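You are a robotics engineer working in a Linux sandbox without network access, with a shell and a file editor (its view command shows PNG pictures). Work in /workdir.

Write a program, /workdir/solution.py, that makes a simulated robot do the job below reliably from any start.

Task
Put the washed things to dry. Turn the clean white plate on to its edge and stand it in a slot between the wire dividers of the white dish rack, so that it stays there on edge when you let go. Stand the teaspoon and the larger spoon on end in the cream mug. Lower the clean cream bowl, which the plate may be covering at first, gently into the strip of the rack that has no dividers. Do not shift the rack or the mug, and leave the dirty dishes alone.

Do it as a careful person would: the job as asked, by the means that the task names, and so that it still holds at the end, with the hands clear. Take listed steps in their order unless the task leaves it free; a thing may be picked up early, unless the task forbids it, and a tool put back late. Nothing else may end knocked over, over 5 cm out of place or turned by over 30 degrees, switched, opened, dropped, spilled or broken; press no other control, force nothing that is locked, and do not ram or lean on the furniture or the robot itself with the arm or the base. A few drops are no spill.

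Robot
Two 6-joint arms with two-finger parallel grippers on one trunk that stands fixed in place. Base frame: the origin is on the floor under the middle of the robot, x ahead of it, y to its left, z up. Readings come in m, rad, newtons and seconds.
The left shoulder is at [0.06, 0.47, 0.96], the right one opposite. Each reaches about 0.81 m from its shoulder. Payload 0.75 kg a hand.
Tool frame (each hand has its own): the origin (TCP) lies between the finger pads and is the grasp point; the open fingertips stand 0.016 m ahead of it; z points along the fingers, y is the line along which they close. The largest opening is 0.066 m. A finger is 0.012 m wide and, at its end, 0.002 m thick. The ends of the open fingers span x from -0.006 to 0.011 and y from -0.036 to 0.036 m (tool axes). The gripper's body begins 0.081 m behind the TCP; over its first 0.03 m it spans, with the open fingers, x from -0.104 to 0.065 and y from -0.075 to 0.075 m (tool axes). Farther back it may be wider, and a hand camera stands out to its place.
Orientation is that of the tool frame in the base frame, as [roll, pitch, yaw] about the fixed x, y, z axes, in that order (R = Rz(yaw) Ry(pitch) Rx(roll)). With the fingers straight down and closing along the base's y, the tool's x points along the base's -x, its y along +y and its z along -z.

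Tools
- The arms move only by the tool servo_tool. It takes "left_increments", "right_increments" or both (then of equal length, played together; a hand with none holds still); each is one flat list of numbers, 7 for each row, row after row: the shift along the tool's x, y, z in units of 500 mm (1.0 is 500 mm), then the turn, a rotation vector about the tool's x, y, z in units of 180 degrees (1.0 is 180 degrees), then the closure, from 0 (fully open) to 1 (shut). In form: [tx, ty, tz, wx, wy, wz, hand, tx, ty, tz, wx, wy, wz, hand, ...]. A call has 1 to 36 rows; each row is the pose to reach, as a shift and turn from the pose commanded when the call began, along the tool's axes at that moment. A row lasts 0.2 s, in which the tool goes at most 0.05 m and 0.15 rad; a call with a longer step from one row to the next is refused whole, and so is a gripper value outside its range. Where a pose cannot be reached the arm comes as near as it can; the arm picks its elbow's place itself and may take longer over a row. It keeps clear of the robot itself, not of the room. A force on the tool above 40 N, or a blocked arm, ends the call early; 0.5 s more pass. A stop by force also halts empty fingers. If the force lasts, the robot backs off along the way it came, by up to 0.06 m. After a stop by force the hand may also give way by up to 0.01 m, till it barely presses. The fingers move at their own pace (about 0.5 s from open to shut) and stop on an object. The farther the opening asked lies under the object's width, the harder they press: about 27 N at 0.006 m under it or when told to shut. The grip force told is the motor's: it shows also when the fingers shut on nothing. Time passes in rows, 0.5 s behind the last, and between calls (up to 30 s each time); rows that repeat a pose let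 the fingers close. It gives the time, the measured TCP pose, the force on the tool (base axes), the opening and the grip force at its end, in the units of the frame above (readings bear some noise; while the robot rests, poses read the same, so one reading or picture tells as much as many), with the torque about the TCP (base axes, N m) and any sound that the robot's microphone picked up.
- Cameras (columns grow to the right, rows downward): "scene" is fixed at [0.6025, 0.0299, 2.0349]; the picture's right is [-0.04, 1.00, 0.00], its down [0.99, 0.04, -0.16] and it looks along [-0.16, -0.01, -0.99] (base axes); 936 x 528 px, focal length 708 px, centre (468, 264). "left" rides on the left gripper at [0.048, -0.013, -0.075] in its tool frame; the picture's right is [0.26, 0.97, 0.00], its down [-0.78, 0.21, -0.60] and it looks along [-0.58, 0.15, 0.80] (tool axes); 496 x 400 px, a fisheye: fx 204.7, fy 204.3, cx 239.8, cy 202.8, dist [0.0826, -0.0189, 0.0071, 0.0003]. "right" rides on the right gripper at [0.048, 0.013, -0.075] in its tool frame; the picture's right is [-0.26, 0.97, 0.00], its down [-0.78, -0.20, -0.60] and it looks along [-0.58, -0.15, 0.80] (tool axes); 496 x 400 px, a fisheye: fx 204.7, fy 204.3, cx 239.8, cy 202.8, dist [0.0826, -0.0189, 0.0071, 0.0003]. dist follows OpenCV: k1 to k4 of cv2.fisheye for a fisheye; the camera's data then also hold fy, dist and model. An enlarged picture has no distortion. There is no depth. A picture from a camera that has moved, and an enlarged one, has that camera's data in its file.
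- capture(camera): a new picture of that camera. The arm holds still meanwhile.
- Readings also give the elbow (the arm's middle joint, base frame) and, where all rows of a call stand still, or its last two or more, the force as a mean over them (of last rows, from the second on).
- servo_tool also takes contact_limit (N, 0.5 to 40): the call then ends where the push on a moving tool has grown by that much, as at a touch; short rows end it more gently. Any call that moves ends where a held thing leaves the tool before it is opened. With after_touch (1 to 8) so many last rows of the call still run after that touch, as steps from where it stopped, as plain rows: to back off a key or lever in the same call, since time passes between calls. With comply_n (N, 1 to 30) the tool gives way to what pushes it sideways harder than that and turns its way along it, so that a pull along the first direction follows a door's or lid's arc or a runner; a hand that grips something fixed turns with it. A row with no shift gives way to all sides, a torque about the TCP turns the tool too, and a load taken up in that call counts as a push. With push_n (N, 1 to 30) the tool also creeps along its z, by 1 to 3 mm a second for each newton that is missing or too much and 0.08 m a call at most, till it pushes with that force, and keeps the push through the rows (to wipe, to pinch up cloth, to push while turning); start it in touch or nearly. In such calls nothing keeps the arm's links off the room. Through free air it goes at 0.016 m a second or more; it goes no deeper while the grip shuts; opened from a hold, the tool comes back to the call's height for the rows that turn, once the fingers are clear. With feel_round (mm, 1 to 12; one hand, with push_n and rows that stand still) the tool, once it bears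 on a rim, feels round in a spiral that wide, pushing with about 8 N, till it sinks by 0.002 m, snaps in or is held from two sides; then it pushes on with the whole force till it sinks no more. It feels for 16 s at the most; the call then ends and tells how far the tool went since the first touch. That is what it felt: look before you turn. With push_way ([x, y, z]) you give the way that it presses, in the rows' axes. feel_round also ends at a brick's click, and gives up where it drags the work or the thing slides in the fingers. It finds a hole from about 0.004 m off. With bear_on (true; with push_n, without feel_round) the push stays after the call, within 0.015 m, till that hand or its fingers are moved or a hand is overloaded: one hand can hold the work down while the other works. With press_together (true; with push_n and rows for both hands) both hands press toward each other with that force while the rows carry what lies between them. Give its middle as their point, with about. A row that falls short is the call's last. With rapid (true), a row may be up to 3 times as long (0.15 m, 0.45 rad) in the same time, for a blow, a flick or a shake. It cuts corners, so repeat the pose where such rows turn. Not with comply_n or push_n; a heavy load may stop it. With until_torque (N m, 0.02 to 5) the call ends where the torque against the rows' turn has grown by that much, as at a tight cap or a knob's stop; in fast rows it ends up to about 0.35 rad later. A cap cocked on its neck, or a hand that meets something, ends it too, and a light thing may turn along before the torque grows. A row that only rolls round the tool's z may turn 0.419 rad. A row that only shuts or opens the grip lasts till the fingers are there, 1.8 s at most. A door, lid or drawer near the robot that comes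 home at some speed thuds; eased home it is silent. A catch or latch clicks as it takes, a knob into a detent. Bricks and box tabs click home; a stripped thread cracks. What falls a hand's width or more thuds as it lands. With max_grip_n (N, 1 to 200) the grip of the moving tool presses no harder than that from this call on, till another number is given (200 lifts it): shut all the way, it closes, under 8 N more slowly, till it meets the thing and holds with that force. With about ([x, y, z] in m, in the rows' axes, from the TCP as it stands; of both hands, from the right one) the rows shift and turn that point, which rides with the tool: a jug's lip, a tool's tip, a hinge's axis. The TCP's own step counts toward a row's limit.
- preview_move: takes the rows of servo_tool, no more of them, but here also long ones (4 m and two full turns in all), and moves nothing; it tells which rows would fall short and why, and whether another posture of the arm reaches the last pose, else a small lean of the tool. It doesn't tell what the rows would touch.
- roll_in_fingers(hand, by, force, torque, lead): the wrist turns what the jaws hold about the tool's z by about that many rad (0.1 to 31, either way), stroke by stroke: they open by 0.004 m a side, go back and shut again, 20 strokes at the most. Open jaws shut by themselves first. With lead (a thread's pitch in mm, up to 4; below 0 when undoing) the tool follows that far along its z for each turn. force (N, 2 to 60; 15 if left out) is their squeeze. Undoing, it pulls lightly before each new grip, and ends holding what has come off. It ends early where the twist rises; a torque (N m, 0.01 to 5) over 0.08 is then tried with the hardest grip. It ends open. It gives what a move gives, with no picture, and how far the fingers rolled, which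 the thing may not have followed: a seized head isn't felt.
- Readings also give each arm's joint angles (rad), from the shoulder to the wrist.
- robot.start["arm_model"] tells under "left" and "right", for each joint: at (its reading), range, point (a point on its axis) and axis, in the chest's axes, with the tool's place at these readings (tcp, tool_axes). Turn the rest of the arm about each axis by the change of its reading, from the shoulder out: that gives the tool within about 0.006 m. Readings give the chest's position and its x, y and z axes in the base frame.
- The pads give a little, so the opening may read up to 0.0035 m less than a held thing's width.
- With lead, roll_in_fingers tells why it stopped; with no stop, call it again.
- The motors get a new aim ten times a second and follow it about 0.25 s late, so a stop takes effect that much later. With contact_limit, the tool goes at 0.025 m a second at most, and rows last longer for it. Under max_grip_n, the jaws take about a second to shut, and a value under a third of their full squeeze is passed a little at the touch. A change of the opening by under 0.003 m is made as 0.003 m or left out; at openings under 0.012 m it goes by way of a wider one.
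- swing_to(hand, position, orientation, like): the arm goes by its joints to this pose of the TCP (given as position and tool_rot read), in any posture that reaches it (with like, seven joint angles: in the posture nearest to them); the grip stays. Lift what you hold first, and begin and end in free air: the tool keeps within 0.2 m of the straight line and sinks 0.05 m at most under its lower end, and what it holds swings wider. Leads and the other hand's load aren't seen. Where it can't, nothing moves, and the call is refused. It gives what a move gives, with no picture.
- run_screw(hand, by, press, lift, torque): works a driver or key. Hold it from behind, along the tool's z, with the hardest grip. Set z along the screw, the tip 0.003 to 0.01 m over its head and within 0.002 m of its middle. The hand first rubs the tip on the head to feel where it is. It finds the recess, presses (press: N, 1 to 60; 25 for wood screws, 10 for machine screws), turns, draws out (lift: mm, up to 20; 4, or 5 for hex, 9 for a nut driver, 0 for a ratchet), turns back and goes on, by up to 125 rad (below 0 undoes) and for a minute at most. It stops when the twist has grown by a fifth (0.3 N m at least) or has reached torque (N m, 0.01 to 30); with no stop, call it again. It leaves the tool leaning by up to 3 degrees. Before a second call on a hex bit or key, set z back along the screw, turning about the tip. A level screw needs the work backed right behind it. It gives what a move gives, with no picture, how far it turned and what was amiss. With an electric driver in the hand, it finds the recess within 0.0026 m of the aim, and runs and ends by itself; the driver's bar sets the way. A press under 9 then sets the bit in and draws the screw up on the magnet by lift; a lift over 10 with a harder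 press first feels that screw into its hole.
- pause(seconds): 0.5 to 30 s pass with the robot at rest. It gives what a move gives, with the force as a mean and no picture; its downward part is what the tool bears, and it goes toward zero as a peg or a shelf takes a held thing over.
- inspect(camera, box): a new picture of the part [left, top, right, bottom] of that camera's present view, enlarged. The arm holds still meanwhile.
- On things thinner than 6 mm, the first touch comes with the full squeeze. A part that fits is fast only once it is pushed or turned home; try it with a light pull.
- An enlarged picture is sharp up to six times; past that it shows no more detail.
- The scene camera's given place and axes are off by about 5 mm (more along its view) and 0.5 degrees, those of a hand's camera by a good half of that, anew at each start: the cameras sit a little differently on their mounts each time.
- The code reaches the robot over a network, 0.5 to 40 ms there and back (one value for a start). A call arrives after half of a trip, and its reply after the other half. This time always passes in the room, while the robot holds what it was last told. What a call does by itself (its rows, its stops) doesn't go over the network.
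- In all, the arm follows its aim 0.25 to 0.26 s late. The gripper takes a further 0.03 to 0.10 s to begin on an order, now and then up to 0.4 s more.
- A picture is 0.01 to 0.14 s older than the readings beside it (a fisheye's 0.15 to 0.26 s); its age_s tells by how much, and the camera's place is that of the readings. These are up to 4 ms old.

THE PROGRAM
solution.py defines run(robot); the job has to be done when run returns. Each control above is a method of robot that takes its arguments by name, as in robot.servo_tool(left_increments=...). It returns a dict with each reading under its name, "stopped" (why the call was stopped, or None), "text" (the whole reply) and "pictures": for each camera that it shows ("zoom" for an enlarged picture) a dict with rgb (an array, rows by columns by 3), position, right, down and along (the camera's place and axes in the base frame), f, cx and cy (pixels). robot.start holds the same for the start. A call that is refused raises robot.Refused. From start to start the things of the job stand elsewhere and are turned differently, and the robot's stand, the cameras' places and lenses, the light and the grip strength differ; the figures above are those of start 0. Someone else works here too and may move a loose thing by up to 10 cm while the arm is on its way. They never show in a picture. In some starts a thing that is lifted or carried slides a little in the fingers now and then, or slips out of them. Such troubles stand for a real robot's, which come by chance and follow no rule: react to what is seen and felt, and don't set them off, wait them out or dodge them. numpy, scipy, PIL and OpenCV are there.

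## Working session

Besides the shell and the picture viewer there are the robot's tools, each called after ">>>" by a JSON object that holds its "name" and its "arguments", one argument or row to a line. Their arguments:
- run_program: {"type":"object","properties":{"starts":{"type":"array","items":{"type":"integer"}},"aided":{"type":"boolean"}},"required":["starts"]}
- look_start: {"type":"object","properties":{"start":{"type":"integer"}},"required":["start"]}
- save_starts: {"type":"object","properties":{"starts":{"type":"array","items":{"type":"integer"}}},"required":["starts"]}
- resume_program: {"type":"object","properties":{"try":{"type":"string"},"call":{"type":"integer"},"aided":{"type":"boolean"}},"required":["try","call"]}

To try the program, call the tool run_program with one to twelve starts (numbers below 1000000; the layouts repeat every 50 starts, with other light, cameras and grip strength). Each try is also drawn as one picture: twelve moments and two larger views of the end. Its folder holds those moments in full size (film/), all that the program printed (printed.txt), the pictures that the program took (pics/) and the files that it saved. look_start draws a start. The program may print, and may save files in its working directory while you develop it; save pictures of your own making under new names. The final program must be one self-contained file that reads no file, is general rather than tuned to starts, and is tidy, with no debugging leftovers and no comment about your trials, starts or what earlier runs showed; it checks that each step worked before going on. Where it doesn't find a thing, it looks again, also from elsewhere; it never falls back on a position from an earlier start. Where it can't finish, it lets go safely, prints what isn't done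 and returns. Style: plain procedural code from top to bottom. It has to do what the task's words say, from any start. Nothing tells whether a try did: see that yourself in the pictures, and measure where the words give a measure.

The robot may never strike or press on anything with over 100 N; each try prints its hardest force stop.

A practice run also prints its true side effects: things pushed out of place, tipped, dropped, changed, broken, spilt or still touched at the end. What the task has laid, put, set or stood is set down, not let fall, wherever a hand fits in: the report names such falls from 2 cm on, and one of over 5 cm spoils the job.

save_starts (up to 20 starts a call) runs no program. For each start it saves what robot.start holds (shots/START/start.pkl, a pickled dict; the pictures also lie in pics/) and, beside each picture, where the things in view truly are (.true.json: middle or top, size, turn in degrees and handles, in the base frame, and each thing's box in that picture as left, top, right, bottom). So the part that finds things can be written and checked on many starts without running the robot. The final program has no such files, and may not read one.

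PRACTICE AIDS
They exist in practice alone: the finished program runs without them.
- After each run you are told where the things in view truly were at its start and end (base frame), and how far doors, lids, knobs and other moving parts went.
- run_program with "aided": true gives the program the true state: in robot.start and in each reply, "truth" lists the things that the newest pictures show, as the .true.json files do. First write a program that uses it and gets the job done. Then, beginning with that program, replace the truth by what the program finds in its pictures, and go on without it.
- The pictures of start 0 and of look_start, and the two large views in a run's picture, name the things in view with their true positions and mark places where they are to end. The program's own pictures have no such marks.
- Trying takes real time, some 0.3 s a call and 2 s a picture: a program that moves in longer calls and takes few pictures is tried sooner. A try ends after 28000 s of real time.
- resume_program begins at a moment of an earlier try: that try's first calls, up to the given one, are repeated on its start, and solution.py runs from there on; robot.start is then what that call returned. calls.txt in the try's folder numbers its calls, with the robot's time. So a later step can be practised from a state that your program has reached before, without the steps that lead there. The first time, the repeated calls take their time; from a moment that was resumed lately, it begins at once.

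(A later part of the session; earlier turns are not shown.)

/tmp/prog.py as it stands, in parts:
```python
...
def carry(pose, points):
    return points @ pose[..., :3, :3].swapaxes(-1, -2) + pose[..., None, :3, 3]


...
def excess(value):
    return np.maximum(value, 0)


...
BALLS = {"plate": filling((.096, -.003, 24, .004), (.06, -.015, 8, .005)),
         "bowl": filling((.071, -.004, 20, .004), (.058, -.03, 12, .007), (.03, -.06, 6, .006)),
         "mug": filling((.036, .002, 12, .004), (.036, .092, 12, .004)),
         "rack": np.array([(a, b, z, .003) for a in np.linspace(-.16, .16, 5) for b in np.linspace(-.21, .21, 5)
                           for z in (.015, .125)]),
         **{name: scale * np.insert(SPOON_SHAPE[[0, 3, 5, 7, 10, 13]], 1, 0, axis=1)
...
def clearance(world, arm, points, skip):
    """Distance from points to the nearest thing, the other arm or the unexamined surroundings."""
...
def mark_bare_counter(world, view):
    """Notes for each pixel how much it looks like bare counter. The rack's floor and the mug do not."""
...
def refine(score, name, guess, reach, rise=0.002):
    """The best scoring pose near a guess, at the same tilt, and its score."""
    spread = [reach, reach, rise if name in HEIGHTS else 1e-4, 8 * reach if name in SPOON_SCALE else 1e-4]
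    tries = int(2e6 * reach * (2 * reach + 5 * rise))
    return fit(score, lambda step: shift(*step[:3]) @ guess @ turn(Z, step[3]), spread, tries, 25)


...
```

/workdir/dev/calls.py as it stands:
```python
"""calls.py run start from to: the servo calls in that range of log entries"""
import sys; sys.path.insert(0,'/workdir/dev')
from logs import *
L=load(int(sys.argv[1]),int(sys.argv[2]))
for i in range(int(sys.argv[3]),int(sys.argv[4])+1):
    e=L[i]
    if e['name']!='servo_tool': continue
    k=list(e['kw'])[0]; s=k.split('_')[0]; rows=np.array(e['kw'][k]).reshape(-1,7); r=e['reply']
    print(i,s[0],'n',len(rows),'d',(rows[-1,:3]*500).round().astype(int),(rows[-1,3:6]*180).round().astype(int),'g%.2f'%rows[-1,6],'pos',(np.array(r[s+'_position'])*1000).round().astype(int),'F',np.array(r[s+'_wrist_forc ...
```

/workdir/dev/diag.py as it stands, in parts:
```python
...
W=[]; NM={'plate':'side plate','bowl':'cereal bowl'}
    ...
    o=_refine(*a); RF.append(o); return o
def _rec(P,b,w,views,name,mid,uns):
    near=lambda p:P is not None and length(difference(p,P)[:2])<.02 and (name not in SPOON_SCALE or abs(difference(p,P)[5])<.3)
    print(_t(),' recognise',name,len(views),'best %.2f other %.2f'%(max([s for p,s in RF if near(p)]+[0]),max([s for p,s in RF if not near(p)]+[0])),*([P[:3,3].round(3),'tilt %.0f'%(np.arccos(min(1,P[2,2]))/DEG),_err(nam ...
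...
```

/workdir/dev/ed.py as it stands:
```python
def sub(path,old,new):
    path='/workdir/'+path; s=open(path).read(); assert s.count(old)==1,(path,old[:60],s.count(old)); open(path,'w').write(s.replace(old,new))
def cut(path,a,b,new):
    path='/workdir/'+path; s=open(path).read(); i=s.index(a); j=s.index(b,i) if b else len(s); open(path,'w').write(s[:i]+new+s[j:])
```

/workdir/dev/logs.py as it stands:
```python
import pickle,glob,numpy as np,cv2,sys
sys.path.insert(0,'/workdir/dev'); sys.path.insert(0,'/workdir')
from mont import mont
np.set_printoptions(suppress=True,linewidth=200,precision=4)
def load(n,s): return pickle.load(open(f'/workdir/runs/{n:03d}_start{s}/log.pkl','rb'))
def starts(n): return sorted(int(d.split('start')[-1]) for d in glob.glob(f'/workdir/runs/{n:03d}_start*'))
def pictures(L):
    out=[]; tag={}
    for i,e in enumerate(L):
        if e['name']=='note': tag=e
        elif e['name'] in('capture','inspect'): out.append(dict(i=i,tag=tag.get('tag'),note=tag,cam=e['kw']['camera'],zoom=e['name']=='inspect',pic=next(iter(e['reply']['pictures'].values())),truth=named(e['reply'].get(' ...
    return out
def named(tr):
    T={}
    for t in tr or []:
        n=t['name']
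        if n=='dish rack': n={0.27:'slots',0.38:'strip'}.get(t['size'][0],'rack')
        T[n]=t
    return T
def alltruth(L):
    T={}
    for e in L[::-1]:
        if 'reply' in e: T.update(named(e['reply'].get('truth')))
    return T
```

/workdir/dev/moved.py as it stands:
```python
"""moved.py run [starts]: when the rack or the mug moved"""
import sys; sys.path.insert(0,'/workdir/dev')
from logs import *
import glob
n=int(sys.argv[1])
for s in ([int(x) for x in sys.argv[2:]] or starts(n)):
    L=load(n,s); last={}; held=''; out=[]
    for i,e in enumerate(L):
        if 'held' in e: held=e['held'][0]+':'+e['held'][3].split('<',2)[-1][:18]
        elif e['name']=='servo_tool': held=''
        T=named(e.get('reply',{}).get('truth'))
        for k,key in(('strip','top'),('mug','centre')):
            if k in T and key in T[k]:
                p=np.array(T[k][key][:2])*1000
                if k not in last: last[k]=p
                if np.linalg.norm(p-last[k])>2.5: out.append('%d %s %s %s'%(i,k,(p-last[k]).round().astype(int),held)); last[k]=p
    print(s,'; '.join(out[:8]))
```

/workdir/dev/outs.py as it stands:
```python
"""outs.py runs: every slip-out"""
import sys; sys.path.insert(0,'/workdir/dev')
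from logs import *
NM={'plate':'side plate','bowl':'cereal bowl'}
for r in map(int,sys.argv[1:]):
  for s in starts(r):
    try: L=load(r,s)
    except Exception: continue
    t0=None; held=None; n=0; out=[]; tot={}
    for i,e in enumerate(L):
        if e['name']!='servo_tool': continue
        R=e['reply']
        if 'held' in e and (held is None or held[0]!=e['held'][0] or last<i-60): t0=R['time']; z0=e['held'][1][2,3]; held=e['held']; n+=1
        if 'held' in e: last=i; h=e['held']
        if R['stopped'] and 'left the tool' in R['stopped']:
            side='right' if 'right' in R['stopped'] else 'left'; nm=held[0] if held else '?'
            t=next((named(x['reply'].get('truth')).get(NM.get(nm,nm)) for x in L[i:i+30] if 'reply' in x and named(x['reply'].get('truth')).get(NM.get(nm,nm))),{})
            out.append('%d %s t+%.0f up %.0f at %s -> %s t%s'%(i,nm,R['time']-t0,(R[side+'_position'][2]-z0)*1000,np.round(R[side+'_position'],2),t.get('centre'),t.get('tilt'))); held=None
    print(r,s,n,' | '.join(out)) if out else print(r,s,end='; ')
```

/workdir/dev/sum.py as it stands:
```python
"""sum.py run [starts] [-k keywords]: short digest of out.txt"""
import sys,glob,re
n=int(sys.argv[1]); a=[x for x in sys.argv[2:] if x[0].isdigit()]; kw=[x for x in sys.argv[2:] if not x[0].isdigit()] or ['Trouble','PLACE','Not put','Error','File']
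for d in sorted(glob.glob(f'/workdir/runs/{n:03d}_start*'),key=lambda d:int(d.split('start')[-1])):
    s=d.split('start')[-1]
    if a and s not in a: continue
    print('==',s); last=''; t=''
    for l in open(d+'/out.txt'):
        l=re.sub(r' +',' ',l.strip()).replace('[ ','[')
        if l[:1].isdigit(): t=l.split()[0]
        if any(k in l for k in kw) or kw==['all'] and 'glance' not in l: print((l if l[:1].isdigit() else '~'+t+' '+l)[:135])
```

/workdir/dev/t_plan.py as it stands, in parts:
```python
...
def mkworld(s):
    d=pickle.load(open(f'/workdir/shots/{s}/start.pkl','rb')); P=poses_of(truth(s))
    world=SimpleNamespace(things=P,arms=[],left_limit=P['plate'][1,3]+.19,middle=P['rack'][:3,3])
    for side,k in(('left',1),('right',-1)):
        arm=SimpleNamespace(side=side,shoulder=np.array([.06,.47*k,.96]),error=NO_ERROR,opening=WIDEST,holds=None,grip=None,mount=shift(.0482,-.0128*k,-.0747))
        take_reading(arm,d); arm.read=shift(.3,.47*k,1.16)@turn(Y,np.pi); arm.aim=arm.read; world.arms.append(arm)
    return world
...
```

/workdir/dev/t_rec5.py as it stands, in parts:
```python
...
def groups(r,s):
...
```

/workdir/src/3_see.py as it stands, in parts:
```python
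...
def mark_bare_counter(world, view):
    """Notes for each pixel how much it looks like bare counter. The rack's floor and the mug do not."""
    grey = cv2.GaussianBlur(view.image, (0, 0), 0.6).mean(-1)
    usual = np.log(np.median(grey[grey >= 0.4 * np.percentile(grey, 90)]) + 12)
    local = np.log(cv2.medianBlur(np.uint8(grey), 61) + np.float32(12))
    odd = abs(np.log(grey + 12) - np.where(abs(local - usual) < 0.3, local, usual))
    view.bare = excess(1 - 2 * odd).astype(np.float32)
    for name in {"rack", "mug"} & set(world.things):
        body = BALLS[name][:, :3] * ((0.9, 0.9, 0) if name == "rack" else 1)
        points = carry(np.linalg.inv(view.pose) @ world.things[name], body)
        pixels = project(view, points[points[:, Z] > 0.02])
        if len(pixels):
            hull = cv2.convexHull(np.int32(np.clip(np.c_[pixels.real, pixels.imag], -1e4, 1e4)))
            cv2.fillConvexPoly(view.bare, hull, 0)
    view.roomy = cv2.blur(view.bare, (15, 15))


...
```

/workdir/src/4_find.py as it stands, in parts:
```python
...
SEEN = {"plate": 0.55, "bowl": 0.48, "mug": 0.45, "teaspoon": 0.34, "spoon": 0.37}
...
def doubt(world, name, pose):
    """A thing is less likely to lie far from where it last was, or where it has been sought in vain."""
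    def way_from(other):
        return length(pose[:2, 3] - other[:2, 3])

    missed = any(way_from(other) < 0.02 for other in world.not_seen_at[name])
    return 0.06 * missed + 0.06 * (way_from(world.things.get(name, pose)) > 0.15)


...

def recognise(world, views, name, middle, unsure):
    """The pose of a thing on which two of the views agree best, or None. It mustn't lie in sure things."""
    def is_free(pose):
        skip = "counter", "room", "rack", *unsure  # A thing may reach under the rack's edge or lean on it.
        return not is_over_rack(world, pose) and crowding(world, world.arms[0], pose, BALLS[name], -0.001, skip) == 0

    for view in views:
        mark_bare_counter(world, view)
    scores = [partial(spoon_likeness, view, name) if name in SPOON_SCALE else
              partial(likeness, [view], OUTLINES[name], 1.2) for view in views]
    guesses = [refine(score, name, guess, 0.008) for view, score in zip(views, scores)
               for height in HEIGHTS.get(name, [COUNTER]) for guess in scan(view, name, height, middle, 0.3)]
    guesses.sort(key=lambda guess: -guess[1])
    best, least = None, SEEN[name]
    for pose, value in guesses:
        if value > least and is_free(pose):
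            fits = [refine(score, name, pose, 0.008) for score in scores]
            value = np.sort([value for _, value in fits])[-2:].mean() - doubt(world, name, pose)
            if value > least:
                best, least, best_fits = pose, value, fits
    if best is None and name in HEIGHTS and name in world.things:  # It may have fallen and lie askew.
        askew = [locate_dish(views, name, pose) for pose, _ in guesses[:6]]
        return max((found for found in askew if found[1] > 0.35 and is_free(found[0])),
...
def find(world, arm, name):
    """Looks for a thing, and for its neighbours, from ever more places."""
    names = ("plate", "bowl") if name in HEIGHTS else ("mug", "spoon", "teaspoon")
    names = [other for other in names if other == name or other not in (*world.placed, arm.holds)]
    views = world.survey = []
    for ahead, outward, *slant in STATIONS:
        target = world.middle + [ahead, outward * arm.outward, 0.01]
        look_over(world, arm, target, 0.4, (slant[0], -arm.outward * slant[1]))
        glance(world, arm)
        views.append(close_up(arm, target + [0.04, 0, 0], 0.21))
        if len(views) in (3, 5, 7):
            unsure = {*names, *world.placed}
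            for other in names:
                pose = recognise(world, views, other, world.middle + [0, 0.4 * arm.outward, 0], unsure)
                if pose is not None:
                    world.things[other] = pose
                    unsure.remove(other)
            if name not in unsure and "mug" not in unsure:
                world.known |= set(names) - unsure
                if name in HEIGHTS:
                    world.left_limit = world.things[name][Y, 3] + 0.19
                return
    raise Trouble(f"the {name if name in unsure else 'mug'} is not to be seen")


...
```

```bash
cd /workdir; python3 dev/sum.py 36 106 all | sed -n '12,200p' | cut -c1-140; python3 dev/outs.py 36
```

```text
80 grip plate 0.50 [-0. -0. -2.] [-1. 0. 0.] hand [-1. 2. -1.] err [1 -2 -1]
80 choose 0.006 [4.26 0.78 0.21 0. 0.15]
117 short put [-2. 2. 1.] w 0.0038
132 rack 0.65 [0.441 0.015 0.9 ] [0. 0.]
144 IN PLACE plate 0.32 err [7 31 0] true [0.406, -0.031, 1.023] 91
164 recognise mug 3 best 0.72 other 0.39 [0.52 -0.365 0.9 ] tilt 0 err [-1 0 0]
164 recognise spoon 3 best 0.50 other 0.35 [0.362 -0.333 0.9 ] tilt 0 err [5 2 0]
164 recognise teaspoon 3 best 0.58 other 0.45 [0.378 -0.424 0.9 ] tilt 0 err [6 2 0]
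164 choose 0.003 [-0.03 0.01 -0.02 -0. -0.1 0.26 0.85 -0.09 0. 0. ]
168 sight teaspoon 0.47 True [-5. -1. 0.] 1deg err [1 1 0]
172 sight teaspoon 0.38 True [6. -2. 0.] 1deg err [6 -1 0]
197 short pick [0. 0. 3.] w 0.0223
212 sight mug 0.64 True [1. -1. 0.] 0deg err [0 0 0]
212 choose 0.001 [0.26 1.09 -0.01 0. 0. ]
231 grip teaspoon 0.58 [-5. 3. 2.] [15. 0. 2.] hand [2. -2. 1.] err [6 -1 -1]
231 choose 0.000 [0.23 1.22 -0.18 0. 0. ]
270 short put [-2. 1. -1.] w 0.0075
290 aslarge 0.22
290 IN PLACE teaspoon 0.47 err [-1 -2 2] true [0.529, -0.355, 0.97] 66
292 choose 0.002 [-0.03 0.05 0.06 -0. -0.3 0.42 -0.86 -0.19 0. 0. ]
297 sight spoon 0.47 True [-9. -3. -0.] 1deg err [-4 -1 0]
301 sight spoon 0.28 True [6. 8. -0.] 3deg err [-80 -34 0]
324 short pick [-1. -0. -3.] w 0.027
~324 Trouble: the fingers did not get a good hold of the spoon
346 recognise mug 3 best 0.67 other 0.36 [0.521 -0.365 0.9 ] tilt 0 err [0 -1 1]
346 recognise spoon 3 best 0.52 other 0.39 [0.434 -0.312 0.9 ] tilt 0 err [-12 -10 0]
346 choose 0.006 [-0.01 0.14 -0.26 0.08 -1. 0.41 0.26 -0.36 0.01 0. ]
350 sight spoon 0.30 True [6. 12. -0.] 2deg err [-6 2 0]
350 choose 0.008 [-0.01 0.08 -0.23 0. -0.76 0.36 -0.46 -0.25 0.01 0. ]
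350 choose 0.004 [0.02 0.04 -0.09 -0. -0.46 -0.04 -0.16 -0.54]
353 sight spoon 0.35 True [1. -0. -0.] 1deg err [-4 2 0]
357 sight spoon 0.45 True [4. 1. 0.] 2deg err [0 3 0]
375 short pick [-1. 0. 1.] w 0.027
~375 Trouble: the fingers did not get a good hold of the spoon
397 recognise mug 3 best 0.67 other 0.36 [0.522 -0.365 0.9 ] tilt 0 err [1 0 1]
397 recognise spoon 3 best 0.00 other 0.42 NONE
408 recognise mug 5 best 0.68 other 0.44 [0.522 -0.365 0.9 ] tilt 0 err [2 0 1]
408 recognise spoon 5 best 0.00 other 0.42 NONE
419 recognise mug 7 best 0.70 other 0.44 [0.518 -0.367 0.9 ] tilt 0 err [-1 -2 1]
419 recognise spoon 7 best 0.00 other 0.42 NONE
~419 Trouble: the spoon is not to be seen
438 recognise mug 3 best 0.69 other 0.37 [0.522 -0.364 0.9 ] tilt 0 err [1 1 1]
438 recognise spoon 3 best 0.00 other 0.43 NONE
449 recognise mug 5 best 0.69 other 0.43 [0.522 -0.364 0.9 ] tilt 0 err [1 1 1]
449 recognise spoon 5 best 0.00 other 0.43 NONE
460 recognise mug 7 best 0.69 other 0.43 [0.522 -0.364 0.9 ] tilt 0 err [2 1 1]
460 recognise spoon 7 best 0.00 other 0.43 NONE
~460 Trouble: the spoon is not to be seen
479 recognise mug 3 best 0.70 other 0.35 [0.522 -0.364 0.9 ] tilt 0 err [2 1 1]
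479 recognise spoon 3 best 0.00 other 0.39 NONE
490 recognise mug 5 best 0.70 other 0.37 [0.522 -0.364 0.9 ] tilt 0 err [2 1 1]
490 recognise spoon 5 best 0.00 other 0.39 NONE
501 recognise mug 7 best 0.70 other 0.37 [0.522 -0.364 0.9 ] tilt 0 err [3 1 1]
501 recognise spoon 7 best 0.00 other 0.39 NONE
~501 Trouble: the spoon is not to be seen
520 recognise mug 3 best 0.69 other 0.38 [0.522 -0.365 0.9 ] tilt 0 err [3 0 1]
520 recognise spoon 3 best 0.00 other 0.42 NONE
531 recognise mug 5 best 0.69 other 0.44 [0.522 -0.365 0.9 ] tilt 0 err [3 0 1]
531 recognise spoon 5 best 0.00 other 0.42 NONE
542 recognise mug 7 best 0.69 other 0.44 [0.517 -0.367 0.9 ] tilt 0 err [-2 -2 0]
542 recognise spoon 7 best 0.00 other 0.42 NONE
~542 Trouble: the spoon is not to be seen
561 recognise mug 3 best 0.67 other 0.40 [0.523 -0.367 0.9 ] tilt 0 err [3 -1 1]
561 recognise spoon 3 best 0.00 other 0.42 NONE
572 recognise mug 5 best 0.67 other 0.43 [0.523 -0.367 0.9 ] tilt 0 err [3 -1 1]
572 recognise spoon 5 best 0.00 other 0.42 NONE
583 recognise mug 7 best 0.70 other 0.43 [0.519 -0.367 0.9 ] tilt 0 err [0 -2 1]
583 recognise spoon 7 best 0.00 other 0.42 NONE
~583 Trouble: the spoon is not to be seen
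602 recognise mug 3 best 0.68 other 0.41 [0.519 -0.367 0.9 ] tilt 0 err [-1 -2 1]
602 recognise spoon 3 best 0.00 other 0.42 NONE
613 recognise mug 5 best 0.68 other 0.45 [0.519 -0.367 0.9 ] tilt 0 err [-1 -2 1]
613 recognise spoon 5 best 0.00 other 0.42 NONE
624 recognise mug 7 best 0.68 other 0.45 [0.523 -0.368 0.9 ] tilt 0 err [4 -3 1]
624 recognise spoon 7 best 0.00 other 0.42 NONE
~624 Trouble: the spoon is not to be seen
643 recognise mug 3 best 0.70 other 0.37 [0.521 -0.365 0.9 ] tilt 0 err [0 0 0]
643 recognise spoon 3 best 0.00 other 0.35 NONE
654 recognise mug 5 best 0.70 other 0.45 [0.521 -0.365 0.9 ] tilt 0 err [1 0 0]
654 recognise spoon 5 best 0.00 other 0.34 NONE
665 recognise mug 7 best 0.70 other 0.45 [0.521 -0.365 0.9 ] tilt 0 err [0 0 1]
665 recognise spoon 7 best 0.00 other 0.34 NONE
~665 Trouble: the spoon is not to be seen
684 recognise bowl 3 best 0.69 other 0.22 [0.51 0.391 0.969] tilt 0 err [-2 1 1]
684 choose 0.018 [0.35 0.3 0.39 0. 0.71 -0.18 2.77 0. 0. 0. ]
688 sight bowl 0.60 True [-2. -1. -2.] 0deg err [-5 0 -1]
692 sight bowl 0.60 True [2. -1. -1.] 0deg err [-3 -1 -2]
702 short pick [0. 2. -0.] w 0.0357
713 choose 0.017 [0.22 -3.51 0. 0. 0. ]
730 grip bowl 0.64 [7. -2. -2.] [1. -0. -1.] hand [-0. 3. -3.] err [0 0 0]
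730 choose 0.016 [-0.43 -3.44 0. 0. 0. ]
776 short put [-0. -3. 5.] w 0.0107
791 rack 0.58 [0.443 0.015 0.9 ] [0. 0.]
801 IN PLACE bowl 0.49 err [-1 3 -1] true [0.519, 0.127, 0.958] 0
~801 Not put to dry: spoon
~801 cpu 218 calls 804
36 106; 36 107; 36 108; 36 109 5 200 teaspoon t+8 up 85 at [ 0.57 -0.28  1.  ] -> [0.599, -0.259, 0.907] t0 | 259 teaspoon t+11 up 191 at [ 0.6  -0.27  1.11] -> [0.665, -0.209, 0.914] t172
36 110; 36 112; 36 113; 36 114; 36 116; 36 117; 
```

```bash
cd /workdir; python3 dev/sum.py 36 109 all | sed -n '12,60p' | cut -c1-140
```

```text
118 short put [1. 3. 1.] w 0.0038
134 rack 0.84 [0.505 0.001 0.9 ] [0. 0.]
145 IN PLACE plate 0.35 err [1 7 -2] true [0.541, 0.147, 1.021] 81
163 recognise mug 3 best 0.73 other 0.45 [0.616 -0.391 0.9 ] tilt 0 err [2 -1 0]
163 recognise spoon 3 best 0.51 other 0.36 [0.416 -0.341 0.9 ] tilt 0 err [4 3 0]
163 recognise teaspoon 3 best 0.48 other 0.43 [0.577 -0.287 0.9 ] tilt 0 err [-4 -3 0]
163 choose 0.040 [-0.03 0.09 -0.27 0.38 -0.56 0.48 -0.52 -0.08 0.01 0. ]
163 choose 0.009 [0.01 0.32 -0.55 0. -0.88 -0.11 -0.14 1.86]
167 sight teaspoon 0.54 True [1. 5. 0.] 1deg err [-3 2 0]
171 sight teaspoon 0.50 True [1. -1. 0.] 2deg err [-2 1 0]
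190 short pick [-2. -1. -1.] w 0.0216
~190 Trouble: the right arm stopped in row 3 (right hand): the held thing left the tool; the commanded pose is now the measured one
222 recognise mug 3 best 0.75 other 0.41 [0.617 -0.39 0.9 ] tilt 0 err [2 -1 1]
222 recognise spoon 3 best 0.52 other 0.32 [0.414 -0.343 0.9 ] tilt 0 err [2 1 0]
222 recognise teaspoon 3 best 0.48 other 0.42 [0.603 -0.257 0.9 ] tilt 0 err [1 2 0]
222 choose 0.070 [-0.01 -0.03 -0.42 0.04 -0.61 0.57 0.39 0.03 0.03 0. ]
222 choose 0.028 [0.01 0.37 -0.56 0.03 -0.44 -0.11 -0.18 1.28]
226 sight teaspoon 0.50 True [-4. 0. 0.] 0deg err [-3 2 0]
230 sight teaspoon 0.49 True [4. 3. 0.] 0deg err [1 5 0]
249 short pick [-1. 0. 0.] w 0.022
~249 Trouble: the right arm stopped in row 4 (right hand): the held thing left the tool; the commanded pose is now the measured one
280 recognise mug 3 best 0.74 other 0.44 [0.617 -0.391 0.9 ] tilt 0 err [3 -2 1]
280 recognise spoon 3 best 0.52 other 0.34 [0.417 -0.342 0.9 ] tilt 0 err [6 2 0]
280 recognise teaspoon 3 best 0.00 other 0.43 NONE
291 recognise mug 5 best 0.74 other 0.47 [0.617 -0.391 0.9 ] tilt 0 err [3 -2 1]
291 recognise spoon 5 best 0.52 other 0.34 [0.417 -0.342 0.9 ] tilt 0 err [6 2 0]
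291 recognise teaspoon 5 best 0.00 other 0.44 NONE
301 recognise mug 7 best 0.75 other 0.47 [0.617 -0.388 0.9 ] tilt 0 err [3 2 1]
301 recognise spoon 7 best 0.52 other 0.34 [0.417 -0.342 0.9 ] tilt 0 err [6 2 0]
301 recognise teaspoon 7 best 0.00 other 0.44 NONE
~301 Trouble: the teaspoon is not to be seen
320 recognise mug 3 best 0.74 other 0.44 [0.617 -0.39 0.9 ] tilt 0 err [2 -1 1]
320 recognise spoon 3 best 0.51 other 0.34 [0.417 -0.341 0.9 ] tilt 0 err [5 2 0]
320 recognise teaspoon 3 best 0.00 other 0.43 NONE
331 recognise mug 5 best 0.74 other 0.45 [0.617 -0.39 0.9 ] tilt 0 err [1 -1 1]
331 recognise spoon 5 best 0.51 other 0.34 [0.419 -0.341 0.9 ] tilt 0 err [7 3 0]
331 recognise teaspoon 5 best 0.00 other 0.43 NONE
341 recognise mug 7 best 0.77 other 0.45 [0.617 -0.387 0.9 ] tilt 0 err [1 2 1]
341 recognise spoon 7 best 0.51 other 0.34 [0.417 -0.341 0.9 ] tilt 0 err [5 3 0]
341 recognise teaspoon 7 best 0.00 other 0.43 NONE
~341 Trouble: the teaspoon is not to be seen
360 recognise mug 3 best 0.74 other 0.43 [0.615 -0.391 0.9 ] tilt 0 err [1 -2 1]
360 recognise spoon 3 best 0.52 other 0.35 [0.417 -0.343 0.9 ] tilt 0 err [5 1 0]
360 recognise teaspoon 3 best 0.00 other 0.42 NONE
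371 recognise mug 5 best 0.74 other 0.45 [0.615 -0.391 0.9 ] tilt 0 err [0 -2 1]
371 recognise spoon 5 best 0.52 other 0.34 [0.417 -0.343 0.9 ] tilt 0 err [5 1 0]
371 recognise teaspoon 5 best 0.00 other 0.43 NONE
381 recognise mug 7 best 0.77 other 0.45 [0.619 -0.388 0.9 ] tilt 0 err [4 1 1]
381 recognise spoon 7 best 0.52 other 0.35 [0.417 -0.343 0.9 ] tilt 0 err [5 1 0]
```

```bash
cd /workdir; python3 dev/calls.py 36 106 368 379 | cut -c1-110; python3 dev/show.py 36 106 356,395
```

```text
368 r n 1 d [0 0 2] [0 0 0] g0.59 pos [ 432 -310  928] F [2 2 6] w0.0270 bend1.79 
369 r n 1 d [0 0 2] [0 0 0] g0.59 pos [ 432 -310  924] F [3 2 6] w0.0270 bend1.80 
370 r n 1 d [0 0 2] [0 0 0] g0.59 pos [ 432 -310  923] F [-3  0  4] w0.0270 bend1.80 
371 r n 1 d [0 0 2] [0 0 0] g0.59 pos [ 432 -311  920] F [-4 -2  3] w0.0270 bend1.80 
372 r n 1 d [ 0 -1  2] [0 0 0] g0.59 pos [ 433 -311  918] F [-3 -1  4] w0.0270 bend1.80 
373 r n 1 d [ 0 -1  2] [0 0 0] g0.59 pos [ 433 -310  917] F [ 6  2 13] w0.0264 bend1.81 
374 r n 1 d [ 2  2 -4] [0 0 0] g0.59 pos [ 433 -310  917] F [-3 -2  3] w0.0270 bend1.81 
375 r n 3 d [0 0 0] [0 0 0] g1.00 pos [ 434 -311  918] F [-6 -4  0] w0.0000 bend1.81 
376 r n 3 d [0 0 0] [0 0 0] g0.59 pos [ 434 -311  918] F [-6 -3 -1] w0.0270 bend1.81 
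377 r n 9 d [  -8   -3 -102] [0 0 1] g0.59 pos [ 417 -309 1005] F [ 2  0 -9] w0.0270 bend1.65 
378 l n 2 d [0 0 0] [0 0 0] g0.09 pos [ 364  431 1227] F [0 1 1] w0.0597 bend1.25 
379 r n 18 d [ -28   11 -132] [ 5  3 95] g0.59 pos [ 379 -314 1135] F [ 1  0 -9] w0.0270 bend1.42 
```

View /workdir/view/a.png

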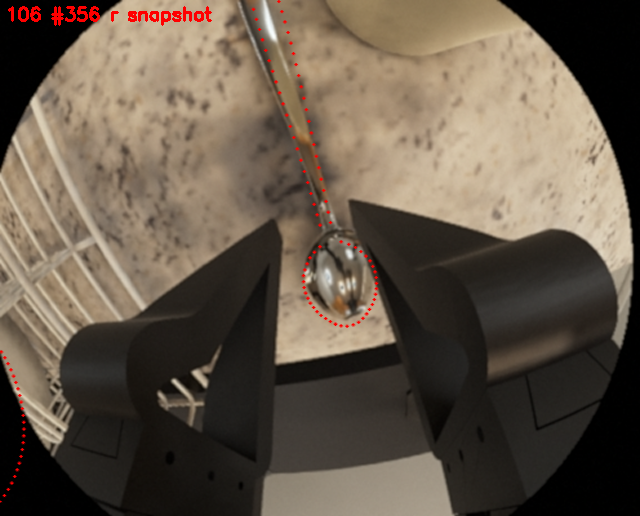

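```bash
cd /workdir; cat dev/track.py | head -30; python3 dev/track.py 36 106 spoon right 356 378 2 | cut -c1-170; python3 dev/show.py 36 106 384,390,396
```

```text
"""track.py run start name side i j: width, true pose of a thing where it changes"""
import sys; sys.path.insert(0,'/workdir/dev')
from t_hand import *
r,s,name,side,i,j=sys.argv[1:7]; L=load(int(r),int(s)); last=None; step=float(sys.argv[7]) if len(sys.argv)>7 else .03
for k in range(int(i),int(j)):
    e=L[k]
    if e['name']!='servo_tool': continue
    R=e['reply']; t=named(R.get('truth')).get(name.replace('_',' '))
    if not t: continue
    w=R[side+'_gripper_width']; c=np.array(t['centre']); key=(w,c,t.get('tilt',0))
    T=np.eye(4); T[:3,3]=R[side+'_position']; T[:3,:3]=Rotation.from_euler('xyz',R[side+'_tool_rot']).as_matrix()
    if last is None or abs(w-last[0])>.0008 or length(c-last[1])>step or abs(key[2]-last[2])>8 or R['stopped']:
        print(k,'w%4.1f'%(w*1e3),'tcp',(T[:3,3]*1e3).round().astype(int),'true',(c*1e3).round().astype(int),'yaw',t['yaw'],'tilt',t.get('tilt'),'inhand',(carry(np.linalg.inv(T),c[None])[0]*1e3).round().astype(int),'STOP' if R['stopped'] else ''); last=key
357 w27.0 tcp [ 428 -308  950] true [ 448 -312  909] yaw -179.0 tilt 14 inhand [16  3 43] 
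375 w 0.0 tcp [ 434 -311  918] true [ 449 -308  916] yaw 174.0 tilt 88 inhand [15 -3  3] 
376 w27.0 tcp [ 434 -311  918] true [ 448 -308  909] yaw 161.0 tilt 14 inhand [13 -3 10] 
```

View /workdir/view/a.png

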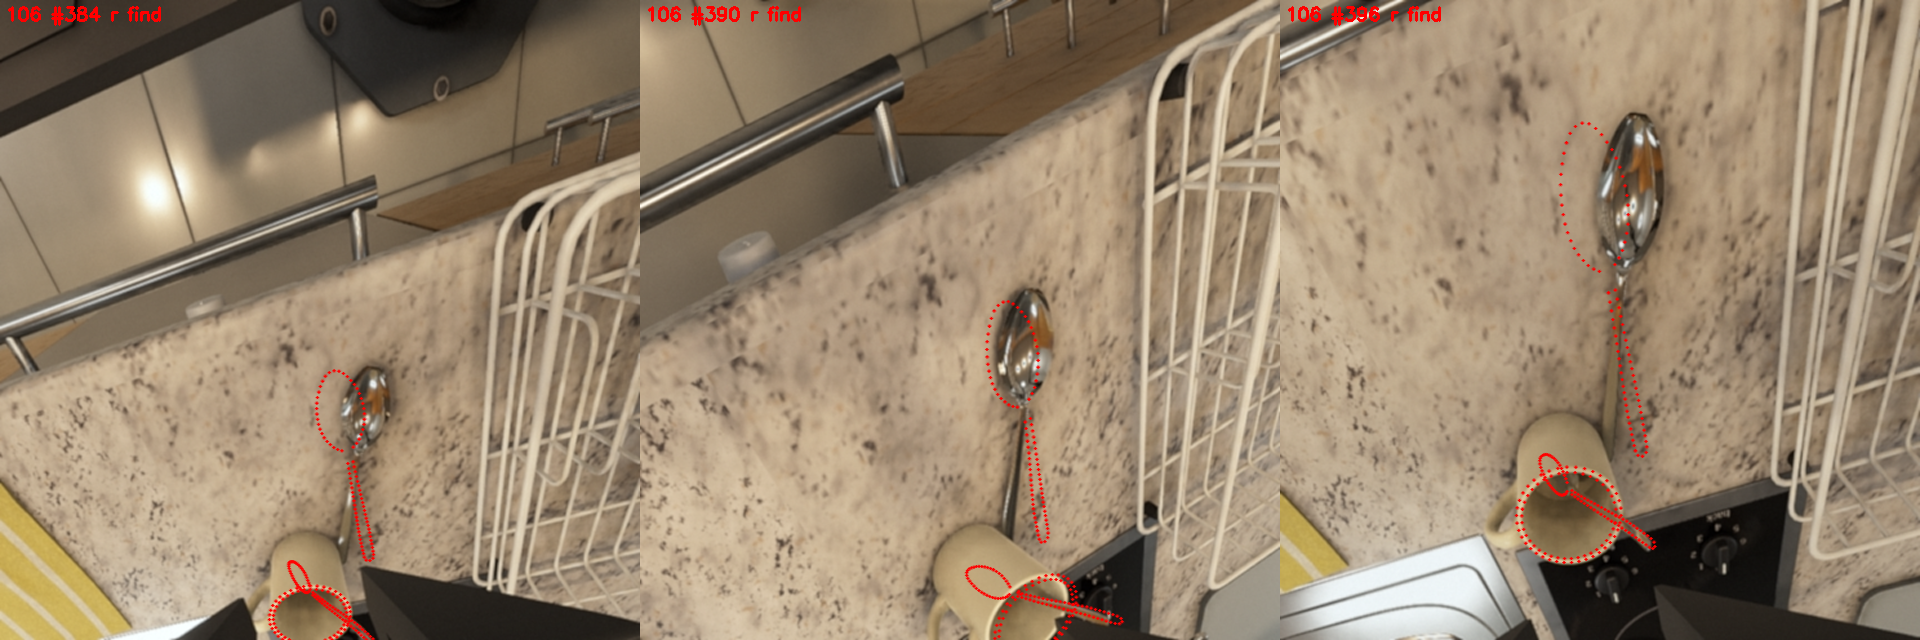

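```bash
cd /workdir; cat dev/t_rec5.py; cat dev/t_hand.py | head -30
```

```text
"""t_rec5.py "[runs]" : replays recognise for the spoons on the logged surveys; prints true and best false value"""
import sys; sys.path.insert(0,'/workdir/dev')
from t_plan import *
from t_grip import first_fix
from show import views
def groups(r,s):
    L=load(r,s); fix=first_fix(L); G=[]; last=-99; out=[]
    for p in views(L):
        if p['cam']=='right' and p['zoom'] and p['tag'].startswith('find'):
            if p['i']-last>9 or len(G[-1])==7: G.append([])
            G[-1].append(p); last=p['i']
    seen=set()
    for g in G:
        T={}
        for e in L[:g[-1]['i']+1]: T.update(named(e.get('reply',{}).get('truth')))
        P={k:np.linalg.inv(fix)@v for k,v in poses_of(T).items()}; key=str([np.round(T[n]['centre'],2) for n in SPOON_SCALE if n in T])
        if key in seen or 'mug' not in P: continue
        seen.add(key); nx=next((e['things'] for e in L[g[-1]['i']+1:] if 'things' in e),{})
        th=dict(g[-1]['note']['things']); th['mug']=nx.get('mug',P['mug'])
        out.append((g,th,{n:P[n] for n in SPOON_SCALE if n in T and T[n]['centre'][2]<.92}))
    return out
def one(a):
    r,s=a; out=[]
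    for g,th,T in groups(r,s):
        w=mkworld(30); w.things=th; w.middle=np.r_[th['rack'][:2,3],.9]; w.left_limit=.6; w.not_seen_at={n:[] for n in SEEN}; V=[p['view'] for p in g]
        unsure={'spoon','teaspoon','plate'}; line='%d:%d#%d n%d'%(r,s,g[0]['i'],len(V))
        for n in('spoon','teaspoon'):
            if n not in T: continue
            mid=w.middle+[0,-.4,0]; keep=S.SEEN[n]; S.SEEN[n]=.15
            def val(P): return np.sort([refine(partial(S.spoon_likeness,v,n),n,P,.008)[1] for v in V])[-2:].mean()
            w.not_seen_at[n]=[]; P=S.recognise(w,V,n,mid,unsure); ok=P is not None and length(difference(P,T[n])[:2])<.025 and abs(difference(P,T[n])[5])<.3
            tv=val(P) if ok else val(refine(partial(S.spoon_likeness,V[0],n),n,T[n],.012)[0])
            w.things[n]=P if ok else T[n]; unsure.remove(n)
            F=S.recognise(w,V,n,mid,unsure); S.SEEN[n]=keep
            line+=' %s %s%.2f/%.2f'%(n[:3],'' if ok else 'MISS',tv,val(F) if F is not None else 0)
            if F is not None and val(F)>.3: line+=str((F[:2,3]-w.middle[:2]).round(2))
        out.append(line)
    return out
if __name__=='__main__':
    from multiprocessing import Pool
    R=sum(Pool(2).map(one,[(r,s) for r in eval(sys.argv[1]) for s in starts(r)],1),[])
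    for a,b in zip(R[::2],R[1::2]+['']): print(a.ljust(62),b)
import sys,time; sys.path.insert(0,'/workdir/dev')
from logs import *; import build; S=build.module(); globals().update({k:v for k,v in vars(S).items() if k[0]!='_'})
def draw(v,parts,pose,im=None,k=2,col=(0,0,255)):
    if im is None: im=cv2.resize(v.picture['rgb'][:,:,::-1].copy(),None,fx=k,fy=k,interpolation=cv2.INTER_CUBIC)
    for p in parts:
        u=pixels_of(v,carry(pose,p.mean(1)))
        for z in u: cv2.circle(im,(int((z.real+.5)*k*16-8),int((z.imag+.5)*k*16-8)),16,col,-1,cv2.LINE_AA,4)
    return im
if __name__=='__main__':
  n=int(sys.argv[1]); ims=[]
  for s in starts(n):
    L=load(n,s); P=pictures(L); d=L[0]['reply']
    v=make_view(d['pictures']['scene']); z=make_view(P[0]['pic'])
    C=scan(z,'rack',.9,(.25,.7,-.35,.35),.004,np.arange(0,360,2)*DEG)
    R=[fit([z],OUTLINES['rack'],lambda x:nudge(c,x.T),[.02,.02,.02,.1,.1,.05],2,1500,80) for c in C]; rack,sc=max(R,key=lambda r:r[1])
    print(s,'scene',rack[:3,3],np.degrees(rack[2,:2]),np.round([r[1] for r in R],2))
    for h in('left','right'):
        arm=SimpleNamespace(side=h); take_reading(arm,d); m=calibrate_mount(arm,d['pictures'][h])
        for p in P:
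            if p['cam']!=h or p['zoom']: continue
            rd=p['note']['read']; v=make_view(p['pic'],m); out=[]
            for rep in range(3):
                t=time.time()
                T,sc=fit([v],OUTLINES['rack'],lambda x:np.linalg.inv(nudge(rd,x.T))@rack,[.02]*3+[.12]*3,1.5,12000,80)
                e=difference(rack@np.linalg.inv(T),rd); print('  ',p['tag'],round(sc,2),(e[:3]*1000).round(1),np.degrees(e[3:]).round(1),'%.1f'%(time.time()-t),end='')
            print(); ims.append(draw(v,OUTLINES['rack'],T)[:480])
  mont(ims[:12],'/workdir/view/a.png',3,.65)
```

```bash
cd /workdir; cat > /tmp/t1.py <<'E'
import sys; sys.path.insert(0,'/workdir/dev')
from t_rec5 import *
for g,th,T in groups(36,106)[1:]:
    w=mkworld(30); w.things=th; w.middle=np.r_[th['rack'][:2,3],.9]; w.left_limit=.6; V=[p['view'] for p in g]
    for v in V: S.mark_bare_counter(w,v)
    F=[refine(partial(S.spoon_likeness,v,'spoon'),'spoon',T['spoon'],.012) for v in V]
    print(g[0]['i'],[round(float(f[1]),2) for f in F])
    print('  gap',[round(float((clearance(w,w.arms[0],carry(f[0],BALLS['spoon'][:,:3]),('counter','room','rack','spoon','teaspoon','plate'))-BALLS['spoon'][:,3]).min()*1000),1) for f in F])
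E
python3 /tmp/t1.py
```

```text
333 [0.39, 0.52, 0.37]
  gap [29.3, 17.5, 23.9]
```

```bash
cd /workdir; sed -i 's/key=str(\[np.round(T\[n\]\[.centre.\],2) for n in SPOON_SCALE if n in T\])/key=str([(np.round(T[n]["centre"],2),round(T[n]["yaw"]\/10)) for n in SPOON_SCALE if n in T])/' dev/t_rec5.py; python3 /tmp/t1.py
```

```text
333 [0.39, 0.52, 0.37]
  gap [29.3, 17.5, 23.9]
384 [0.31, 0.33, 0.32, 0.33, 0.37, 0.34, 0.34]
  gap [8.9, -3.8, 9.5, 5.7, 0.6, -1.8, 7.3]
```

```bash
cd /workdir; export OMP_NUM_THREADS=1; time python3 dev/t_rec5.py "[34,36]" > /tmp/rec_a.txt; cat > /tmp/e2.py <<'E'
import sys; sys.path.insert(0,'/workdir/dev')
from ed import sub,cut
F='src/3_see.py'
sub(F,'''The rack's floor and the mug do not."""''','''The rack's floor and the mug leave it open."""''')
sub(F,'''    view.bare = excess(1 - 2 * odd).astype(np.float32)
''','''    bare, hidden = excess(1 - 2 * odd).astype(np.float32), np.zeros(odd.shape, np.uint8)
''')
sub(F,'''            cv2.fillConvexPoly(view.bare, hull, 0)
    view.roomy = cv2.blur(view.bare, (15, 15))
''','''            cv2.fillConvexPoly(hidden, hull, 1)
    view.bare, view.roomy = np.where(hidden, np.float32(0.6), bare), cv2.blur(bare * (hidden == 0), (15, 15))
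''')
sub('src/4_find.py','BALLS[name], -0.001, skip) == 0','BALLS[name], -0.02, skip) == 0')
E
python3 /tmp/e2.py; time python3 dev/t_rec5.py "[34,36]" > /tmp/rec_b.txt; python3 - <<'E'
import re
def rd(p):
    s=open(p).read(); return dict((m[0],m[1].strip()) for m in re.findall(r'(\d+:\d+#\d+ n\d)(.*?)(?=\d+:\d+#|\n)',s))
A,B=rd('/tmp/rec_a.txt'),rd('/tmp/rec_b.txt')
for k in A: print(k.ljust(14),A[k].ljust(56),'|',B[k])
E
```

```text
34:61#161 n3   spo 0.53/0.24 tea 0.46/0.29                              | spo 0.53/0.24 tea 0.46/0.29
34:68#150 n3   spo 0.47/0.36[-0.01 -0.31] tea 0.58/0.44[ 0.07 -0.6 ]    | spo 0.47/0.34[-0.01 -0.31] tea 0.58/0.44[ 0.07 -0.6 ]
34:68#335 n3   spo 0.51/0.28                                            | spo 0.51/0.28
34:100#146 n3  spo 0.51/0.32[-0.06 -0.27] tea 0.52/0.35[ 0.06 -0.61]    | spo 0.51/0.32[-0.07 -0.27] tea 0.52/0.36[ 0.06 -0.61]
34:101#156 n3  spo 0.45/0.22 tea 0.41/0.35[ 0.06 -0.6 ]                 | spo 0.45/0.19 tea 0.41/0.35[ 0.06 -0.6 ]
34:102#154 n3  spo 0.48/0.34[-0.07 -0.43] tea 0.58/0.25                 | spo 0.48/0.34[-0.07 -0.43] tea 0.58/0.25
34:102#334 n3  spo 0.54/0.21                                            | spo 0.54/0.21
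34:102#396 n3  spo 0.59/0.24                                            | spo 0.59/0.23
34:102#448 n3  spo 0.56/0.24                                            | spo 0.56/0.22
34:103#149 n3  spo 0.49/0.19 tea 0.41/0.29                              | spo 0.49/0.21 tea 0.41/0.25
34:103#202 n3  spo 0.48/0.27 tea 0.42/0.27                              | spo 0.48/0.26 tea 0.42/0.27
34:103#256 n3  spo 0.48/0.33[-0.02 -0.24] tea 0.51/0.26                 | spo 0.48/0.33[-0.02 -0.24] tea 0.51/0.28
34:103#393 n3  spo 0.49/0.32[-0.   -0.44] tea 0.53/0.25                 | spo 0.49/0.32[-0.01 -0.44] tea 0.53/0.25
34:103#451 n3  spo 0.49/0.30[-0.03 -0.43] tea 0.52/0.25                 | spo 0.49/0.30[-0.03 -0.43] tea 0.52/0.25
34:104#146 n3  spo 0.48/0.30 tea 0.50/0.41[ 0.08 -0.6 ]                 | spo 0.48/0.30 tea 0.50/0.40[ 0.08 -0.6 ]
34:104#192 n3  spo 0.48/0.39[-0.05 -0.47] tea 0.56/0.29                 | spo 0.48/0.39[-0.05 -0.47] tea 0.56/0.29
34:105#147 n3  spo 0.49/0.34[ 0.   -0.43] tea 0.55/0.27                 | spo 0.49/0.34[ 0.   -0.43] tea 0.55/0.27
34:105#178 n3  spo 0.48/0.36[-0.03 -0.38] tea 0.61/0.27                 | spo 0.48/0.36[-0.03 -0.38] tea 0.61/0.27
36:106#151 n3  spo 0.49/0.31[-0.06 -0.44] tea 0.58/0.27                 | spo 0.49/0.31[-0.06 -0.44] tea 0.58/0.27
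36:106#333 n3  spo 0.42/0.27                                            | spo 0.42/0.27
36:106#384 n7  spo 0.36/0.35[-0.17 -0.38]                               | spo 0.40/0.35[-0.17 -0.38]
36:107#142 n3  spo 0.43/0.24 tea 0.50/0.26                              | spo 0.43/0.35[-0.02 -0.32] tea 0.50/0.26
36:108#148 n3  spo 0.45/0.28 tea 0.46/0.32[ 0.09 -0.61]                 | spo 0.45/0.29 tea 0.46/0.32[ 0.09 -0.61]
36:109#150 n3  spo 0.50/0.30[ 0.09 -0.27] tea 0.46/0.33[ 0.07 -0.61]    | spo 0.50/0.27 tea 0.46/0.38[ 0.11 -0.25]
36:109#209 n3  spo 0.50/0.28 tea 0.45/0.31[ 0.09 -0.6 ]                 | spo 0.50/0.31[ 0.11 -0.24] tea 0.45/0.31[ 0.12 -0.22]
36:109#267 n7  spo 0.50/0.28 tea MISS0.25/0.30                          | spo 0.50/0.28 tea MISS0.25/0.30
36:110#144 n3  spo 0.48/0.34[-0.09 -0.41] tea 0.51/0.33[ 0.09 -0.61]    | spo 0.48/0.34[-0.09 -0.41] tea 0.50/0.33[ 0.1  -0.61]
36:110#307 n3  spo 0.54/0.28                                            | spo 0.54/0.29
36:112#148 n3  spo 0.49/0.21 tea 0.43/0.29                              | spo 0.49/0.21 tea 0.43/0.31[ 0.09 -0.6 ]
36:113#151 n3  spo 0.50/0.37[-0.02 -0.44] tea 0.54/0.28                 | spo 0.50/0.37[-0.02 -0.44] tea 0.54/0.28
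36:113#180 n3  spo 0.51/0.29 tea 0.50/0.26                              | spo 0.51/0.29 tea 0.50/0.24
36:114#150 n3  spo 0.44/0.00 tea 0.54/0.22                              | spo 0.44/0.35[-0.04 -0.35] tea 0.54/0.17
36:114#203 n3  spo 0.49/0.32[-0.02 -0.34] tea 0.55/0.25                 | spo 0.49/0.33[-0.02 -0.34] tea 0.55/0.21
36:114#230 n3  spo 0.49/0.31[-0.01 -0.29] tea 0.54/0.30[ 0.18 -0.16]    | spo 0.49/0.32[-0.01 -0.3 ] tea 0.54/0.24
36:116#155 n3  spo 0.47/0.31[-0.03 -0.44] tea 0.54/0.28                 | spo 0.47/0.31[-0.03 -0.44] tea 0.54/0.28
36:117#145 n3  spo 0.45/0.27 tea 0.44/0.28                              | spo 0.45/0.21 tea 0.44/0.28
36:117#272 n3  spo 0.48/0.36[ 0.02 -0.45] tea 0.55/0.28                 | spo 0.48/0.36[ 0.01 -0.45] tea 0.56/0.28
real	2m3.883s
user	3m59.593s
sys	0m3.514s

real	2m5.701s
user	4m3.504s
sys	0m3.275s
```

```bash
cd /workdir; cat > dev/grasps.py <<'E'
"""grasps.py runs: each spoon grasp: chosen grip, sight error, width"""
import sys,re,glob,pickle; sys.path.insert(0,'/workdir/dev')
import numpy as np, logs
rows=[]
for r in sys.argv[1:]:
  for d in sorted(glob.glob('/workdir/runs/%03d_start*'%int(r))):
    L=pickle.load(open(d+'/log.pkl','rb')); ch=[]; name=None
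    for l in open(d+'/out.txt'):
        m=re.match(r'(\d+) choose ([\d.]+) \[(.*)\]',l)
        if m:
            v=[float(x) for x in m[3].split()]
            if len(v)>5:
                if len(v)==10: ch=[]
                ch.append((float(m[2]),v))
        m=re.match(r'(\d+)\s+sight (\w+) ([\d.]+).*err \[(.*)\]',l)
        if m: name=m[2]; err=[int(x) for x in m[4].split()]
        m=re.match(r'(\d+)\s+short pick',l)
        if m and name and 'spoon' in name and np.hypot(*err[:2])<15:
            i=int(m[1]); W=[e['reply']['right_gripper_width'] for e in L[i:i+14] if e['name']=='servo_tool']
            c=min(ch)[1]; rows.append((name[:3],c[0],c[1],c[2],c[3],W[0]*1e3,W[6]*1e3,d[-12:].split('/')[-1]))
for n in('tea','spo'):
    R=[r for r in rows if r[0]==n]
    for lo,hi in((-1,-.025),(-.025,-.005),(-.005,1)):
        Q=[r for r in R if lo<r[1]<=hi]; B=[r for r in Q if r[5]<3]
        print(n,lo,hi,len(Q),'bad',len(B),[(r[1:5],r[-1]) for r in B])
E
python3 dev/grasps.py 28 30 31 32 33 34 36
```

```text
tea -1 -0.025 47 bad 1 [((-0.03, 0.0, 0.12, -0.0), '036_start117')]
tea -0.025 -0.005 1 bad 1 [((-0.01, 0.3, -0.26, 0.0), '036_start114')]
tea -0.005 1 23 bad 2 [((0.01, -0.45, -0.61, -0.02), '028_start30'), ((0.01, 0.51, 0.15, 0.23), '034_start103')]
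spo -1 -0.025 44 bad 2 [((-0.04, 0.09, 0.18, 0.0), '033_start68'), ((-0.03, -0.15, 0.0, -0.0), '034_start102')]
spo -0.025 -0.005 6 bad 0 []
spo -0.005 1 1 bad 1 [((0.02, 0.04, -0.09, -0.0), '036_start106')]
```

```bash
cd /workdir; cat > /tmp/e3.py <<'E'
import sys; sys.path.insert(0,'/workdir/dev')
from ed import sub,cut
F='src/4_find.py'
sub(F,'''    missed = any(way_from(other) < 0.02 for other in world.not_seen_at[name])
    return 0.06 * missed + 0.06 *''','''    misses = sum(way_from(other) < 0.02 for other in world.not_seen_at[name])
    return 0.05 * misses ** 0.7 + 0.06 *''')
sub(F,'''def recognise(world, views, name, middle, unsure):''','''def recognise(world, views, name, middle, unsure, least):''')
sub(F,'''    best, least = None, SEEN[name]
''','''    best = None
''')
sub(F,'''                pose = recognise(world, views, other, world.middle + [0, 0.4 * arm.outward, 0], unsure)
''','''                least = SEEN[other] - 0.08 * (other == name and len(views) == 7)  # At last, the best has to do.
                pose = recognise(world, views, other, world.middle + [0, 0.4 * arm.outward, 0], unsure, least)
''')
sub('dev/diag.py','def _rec(P,b,w,views,name,mid,uns):','def _rec(P,b,w,views,name,mid,uns,least):')
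sub('dev/t_rec5.py','P=S.recognise(w,V,n,mid,unsure)','P=S.recognise(w,V,n,mid,unsure,.15)')
sub('dev/t_rec5.py','F=S.recognise(w,V,n,mid,unsure)','F=S.recognise(w,V,n,mid,unsure,.15)')
E
python3 /tmp/e3.py; python3 dev/moved.py 36 | cut -c1-200; python3 dev/moved.py 34 | cut -c1-200
```

```text
106 
107 
108 
109 
110 
112 122 strip [ 0 -3] 
113 
114 122 strip [ 0 -3] 
116 
117 647 strip [ 0 -3] bowl:creep<put<move_to_; 656 strip [-1 -3] bowl:creep<put<move_to_
61 562 strip [-3  1] 
68 
100 
101 612 strip [ 3 -1] bowl:creep<put<move_to_
102 
103 
104 
105 542 strip [ 0 -3] bowl:creep<put<move_to_
```

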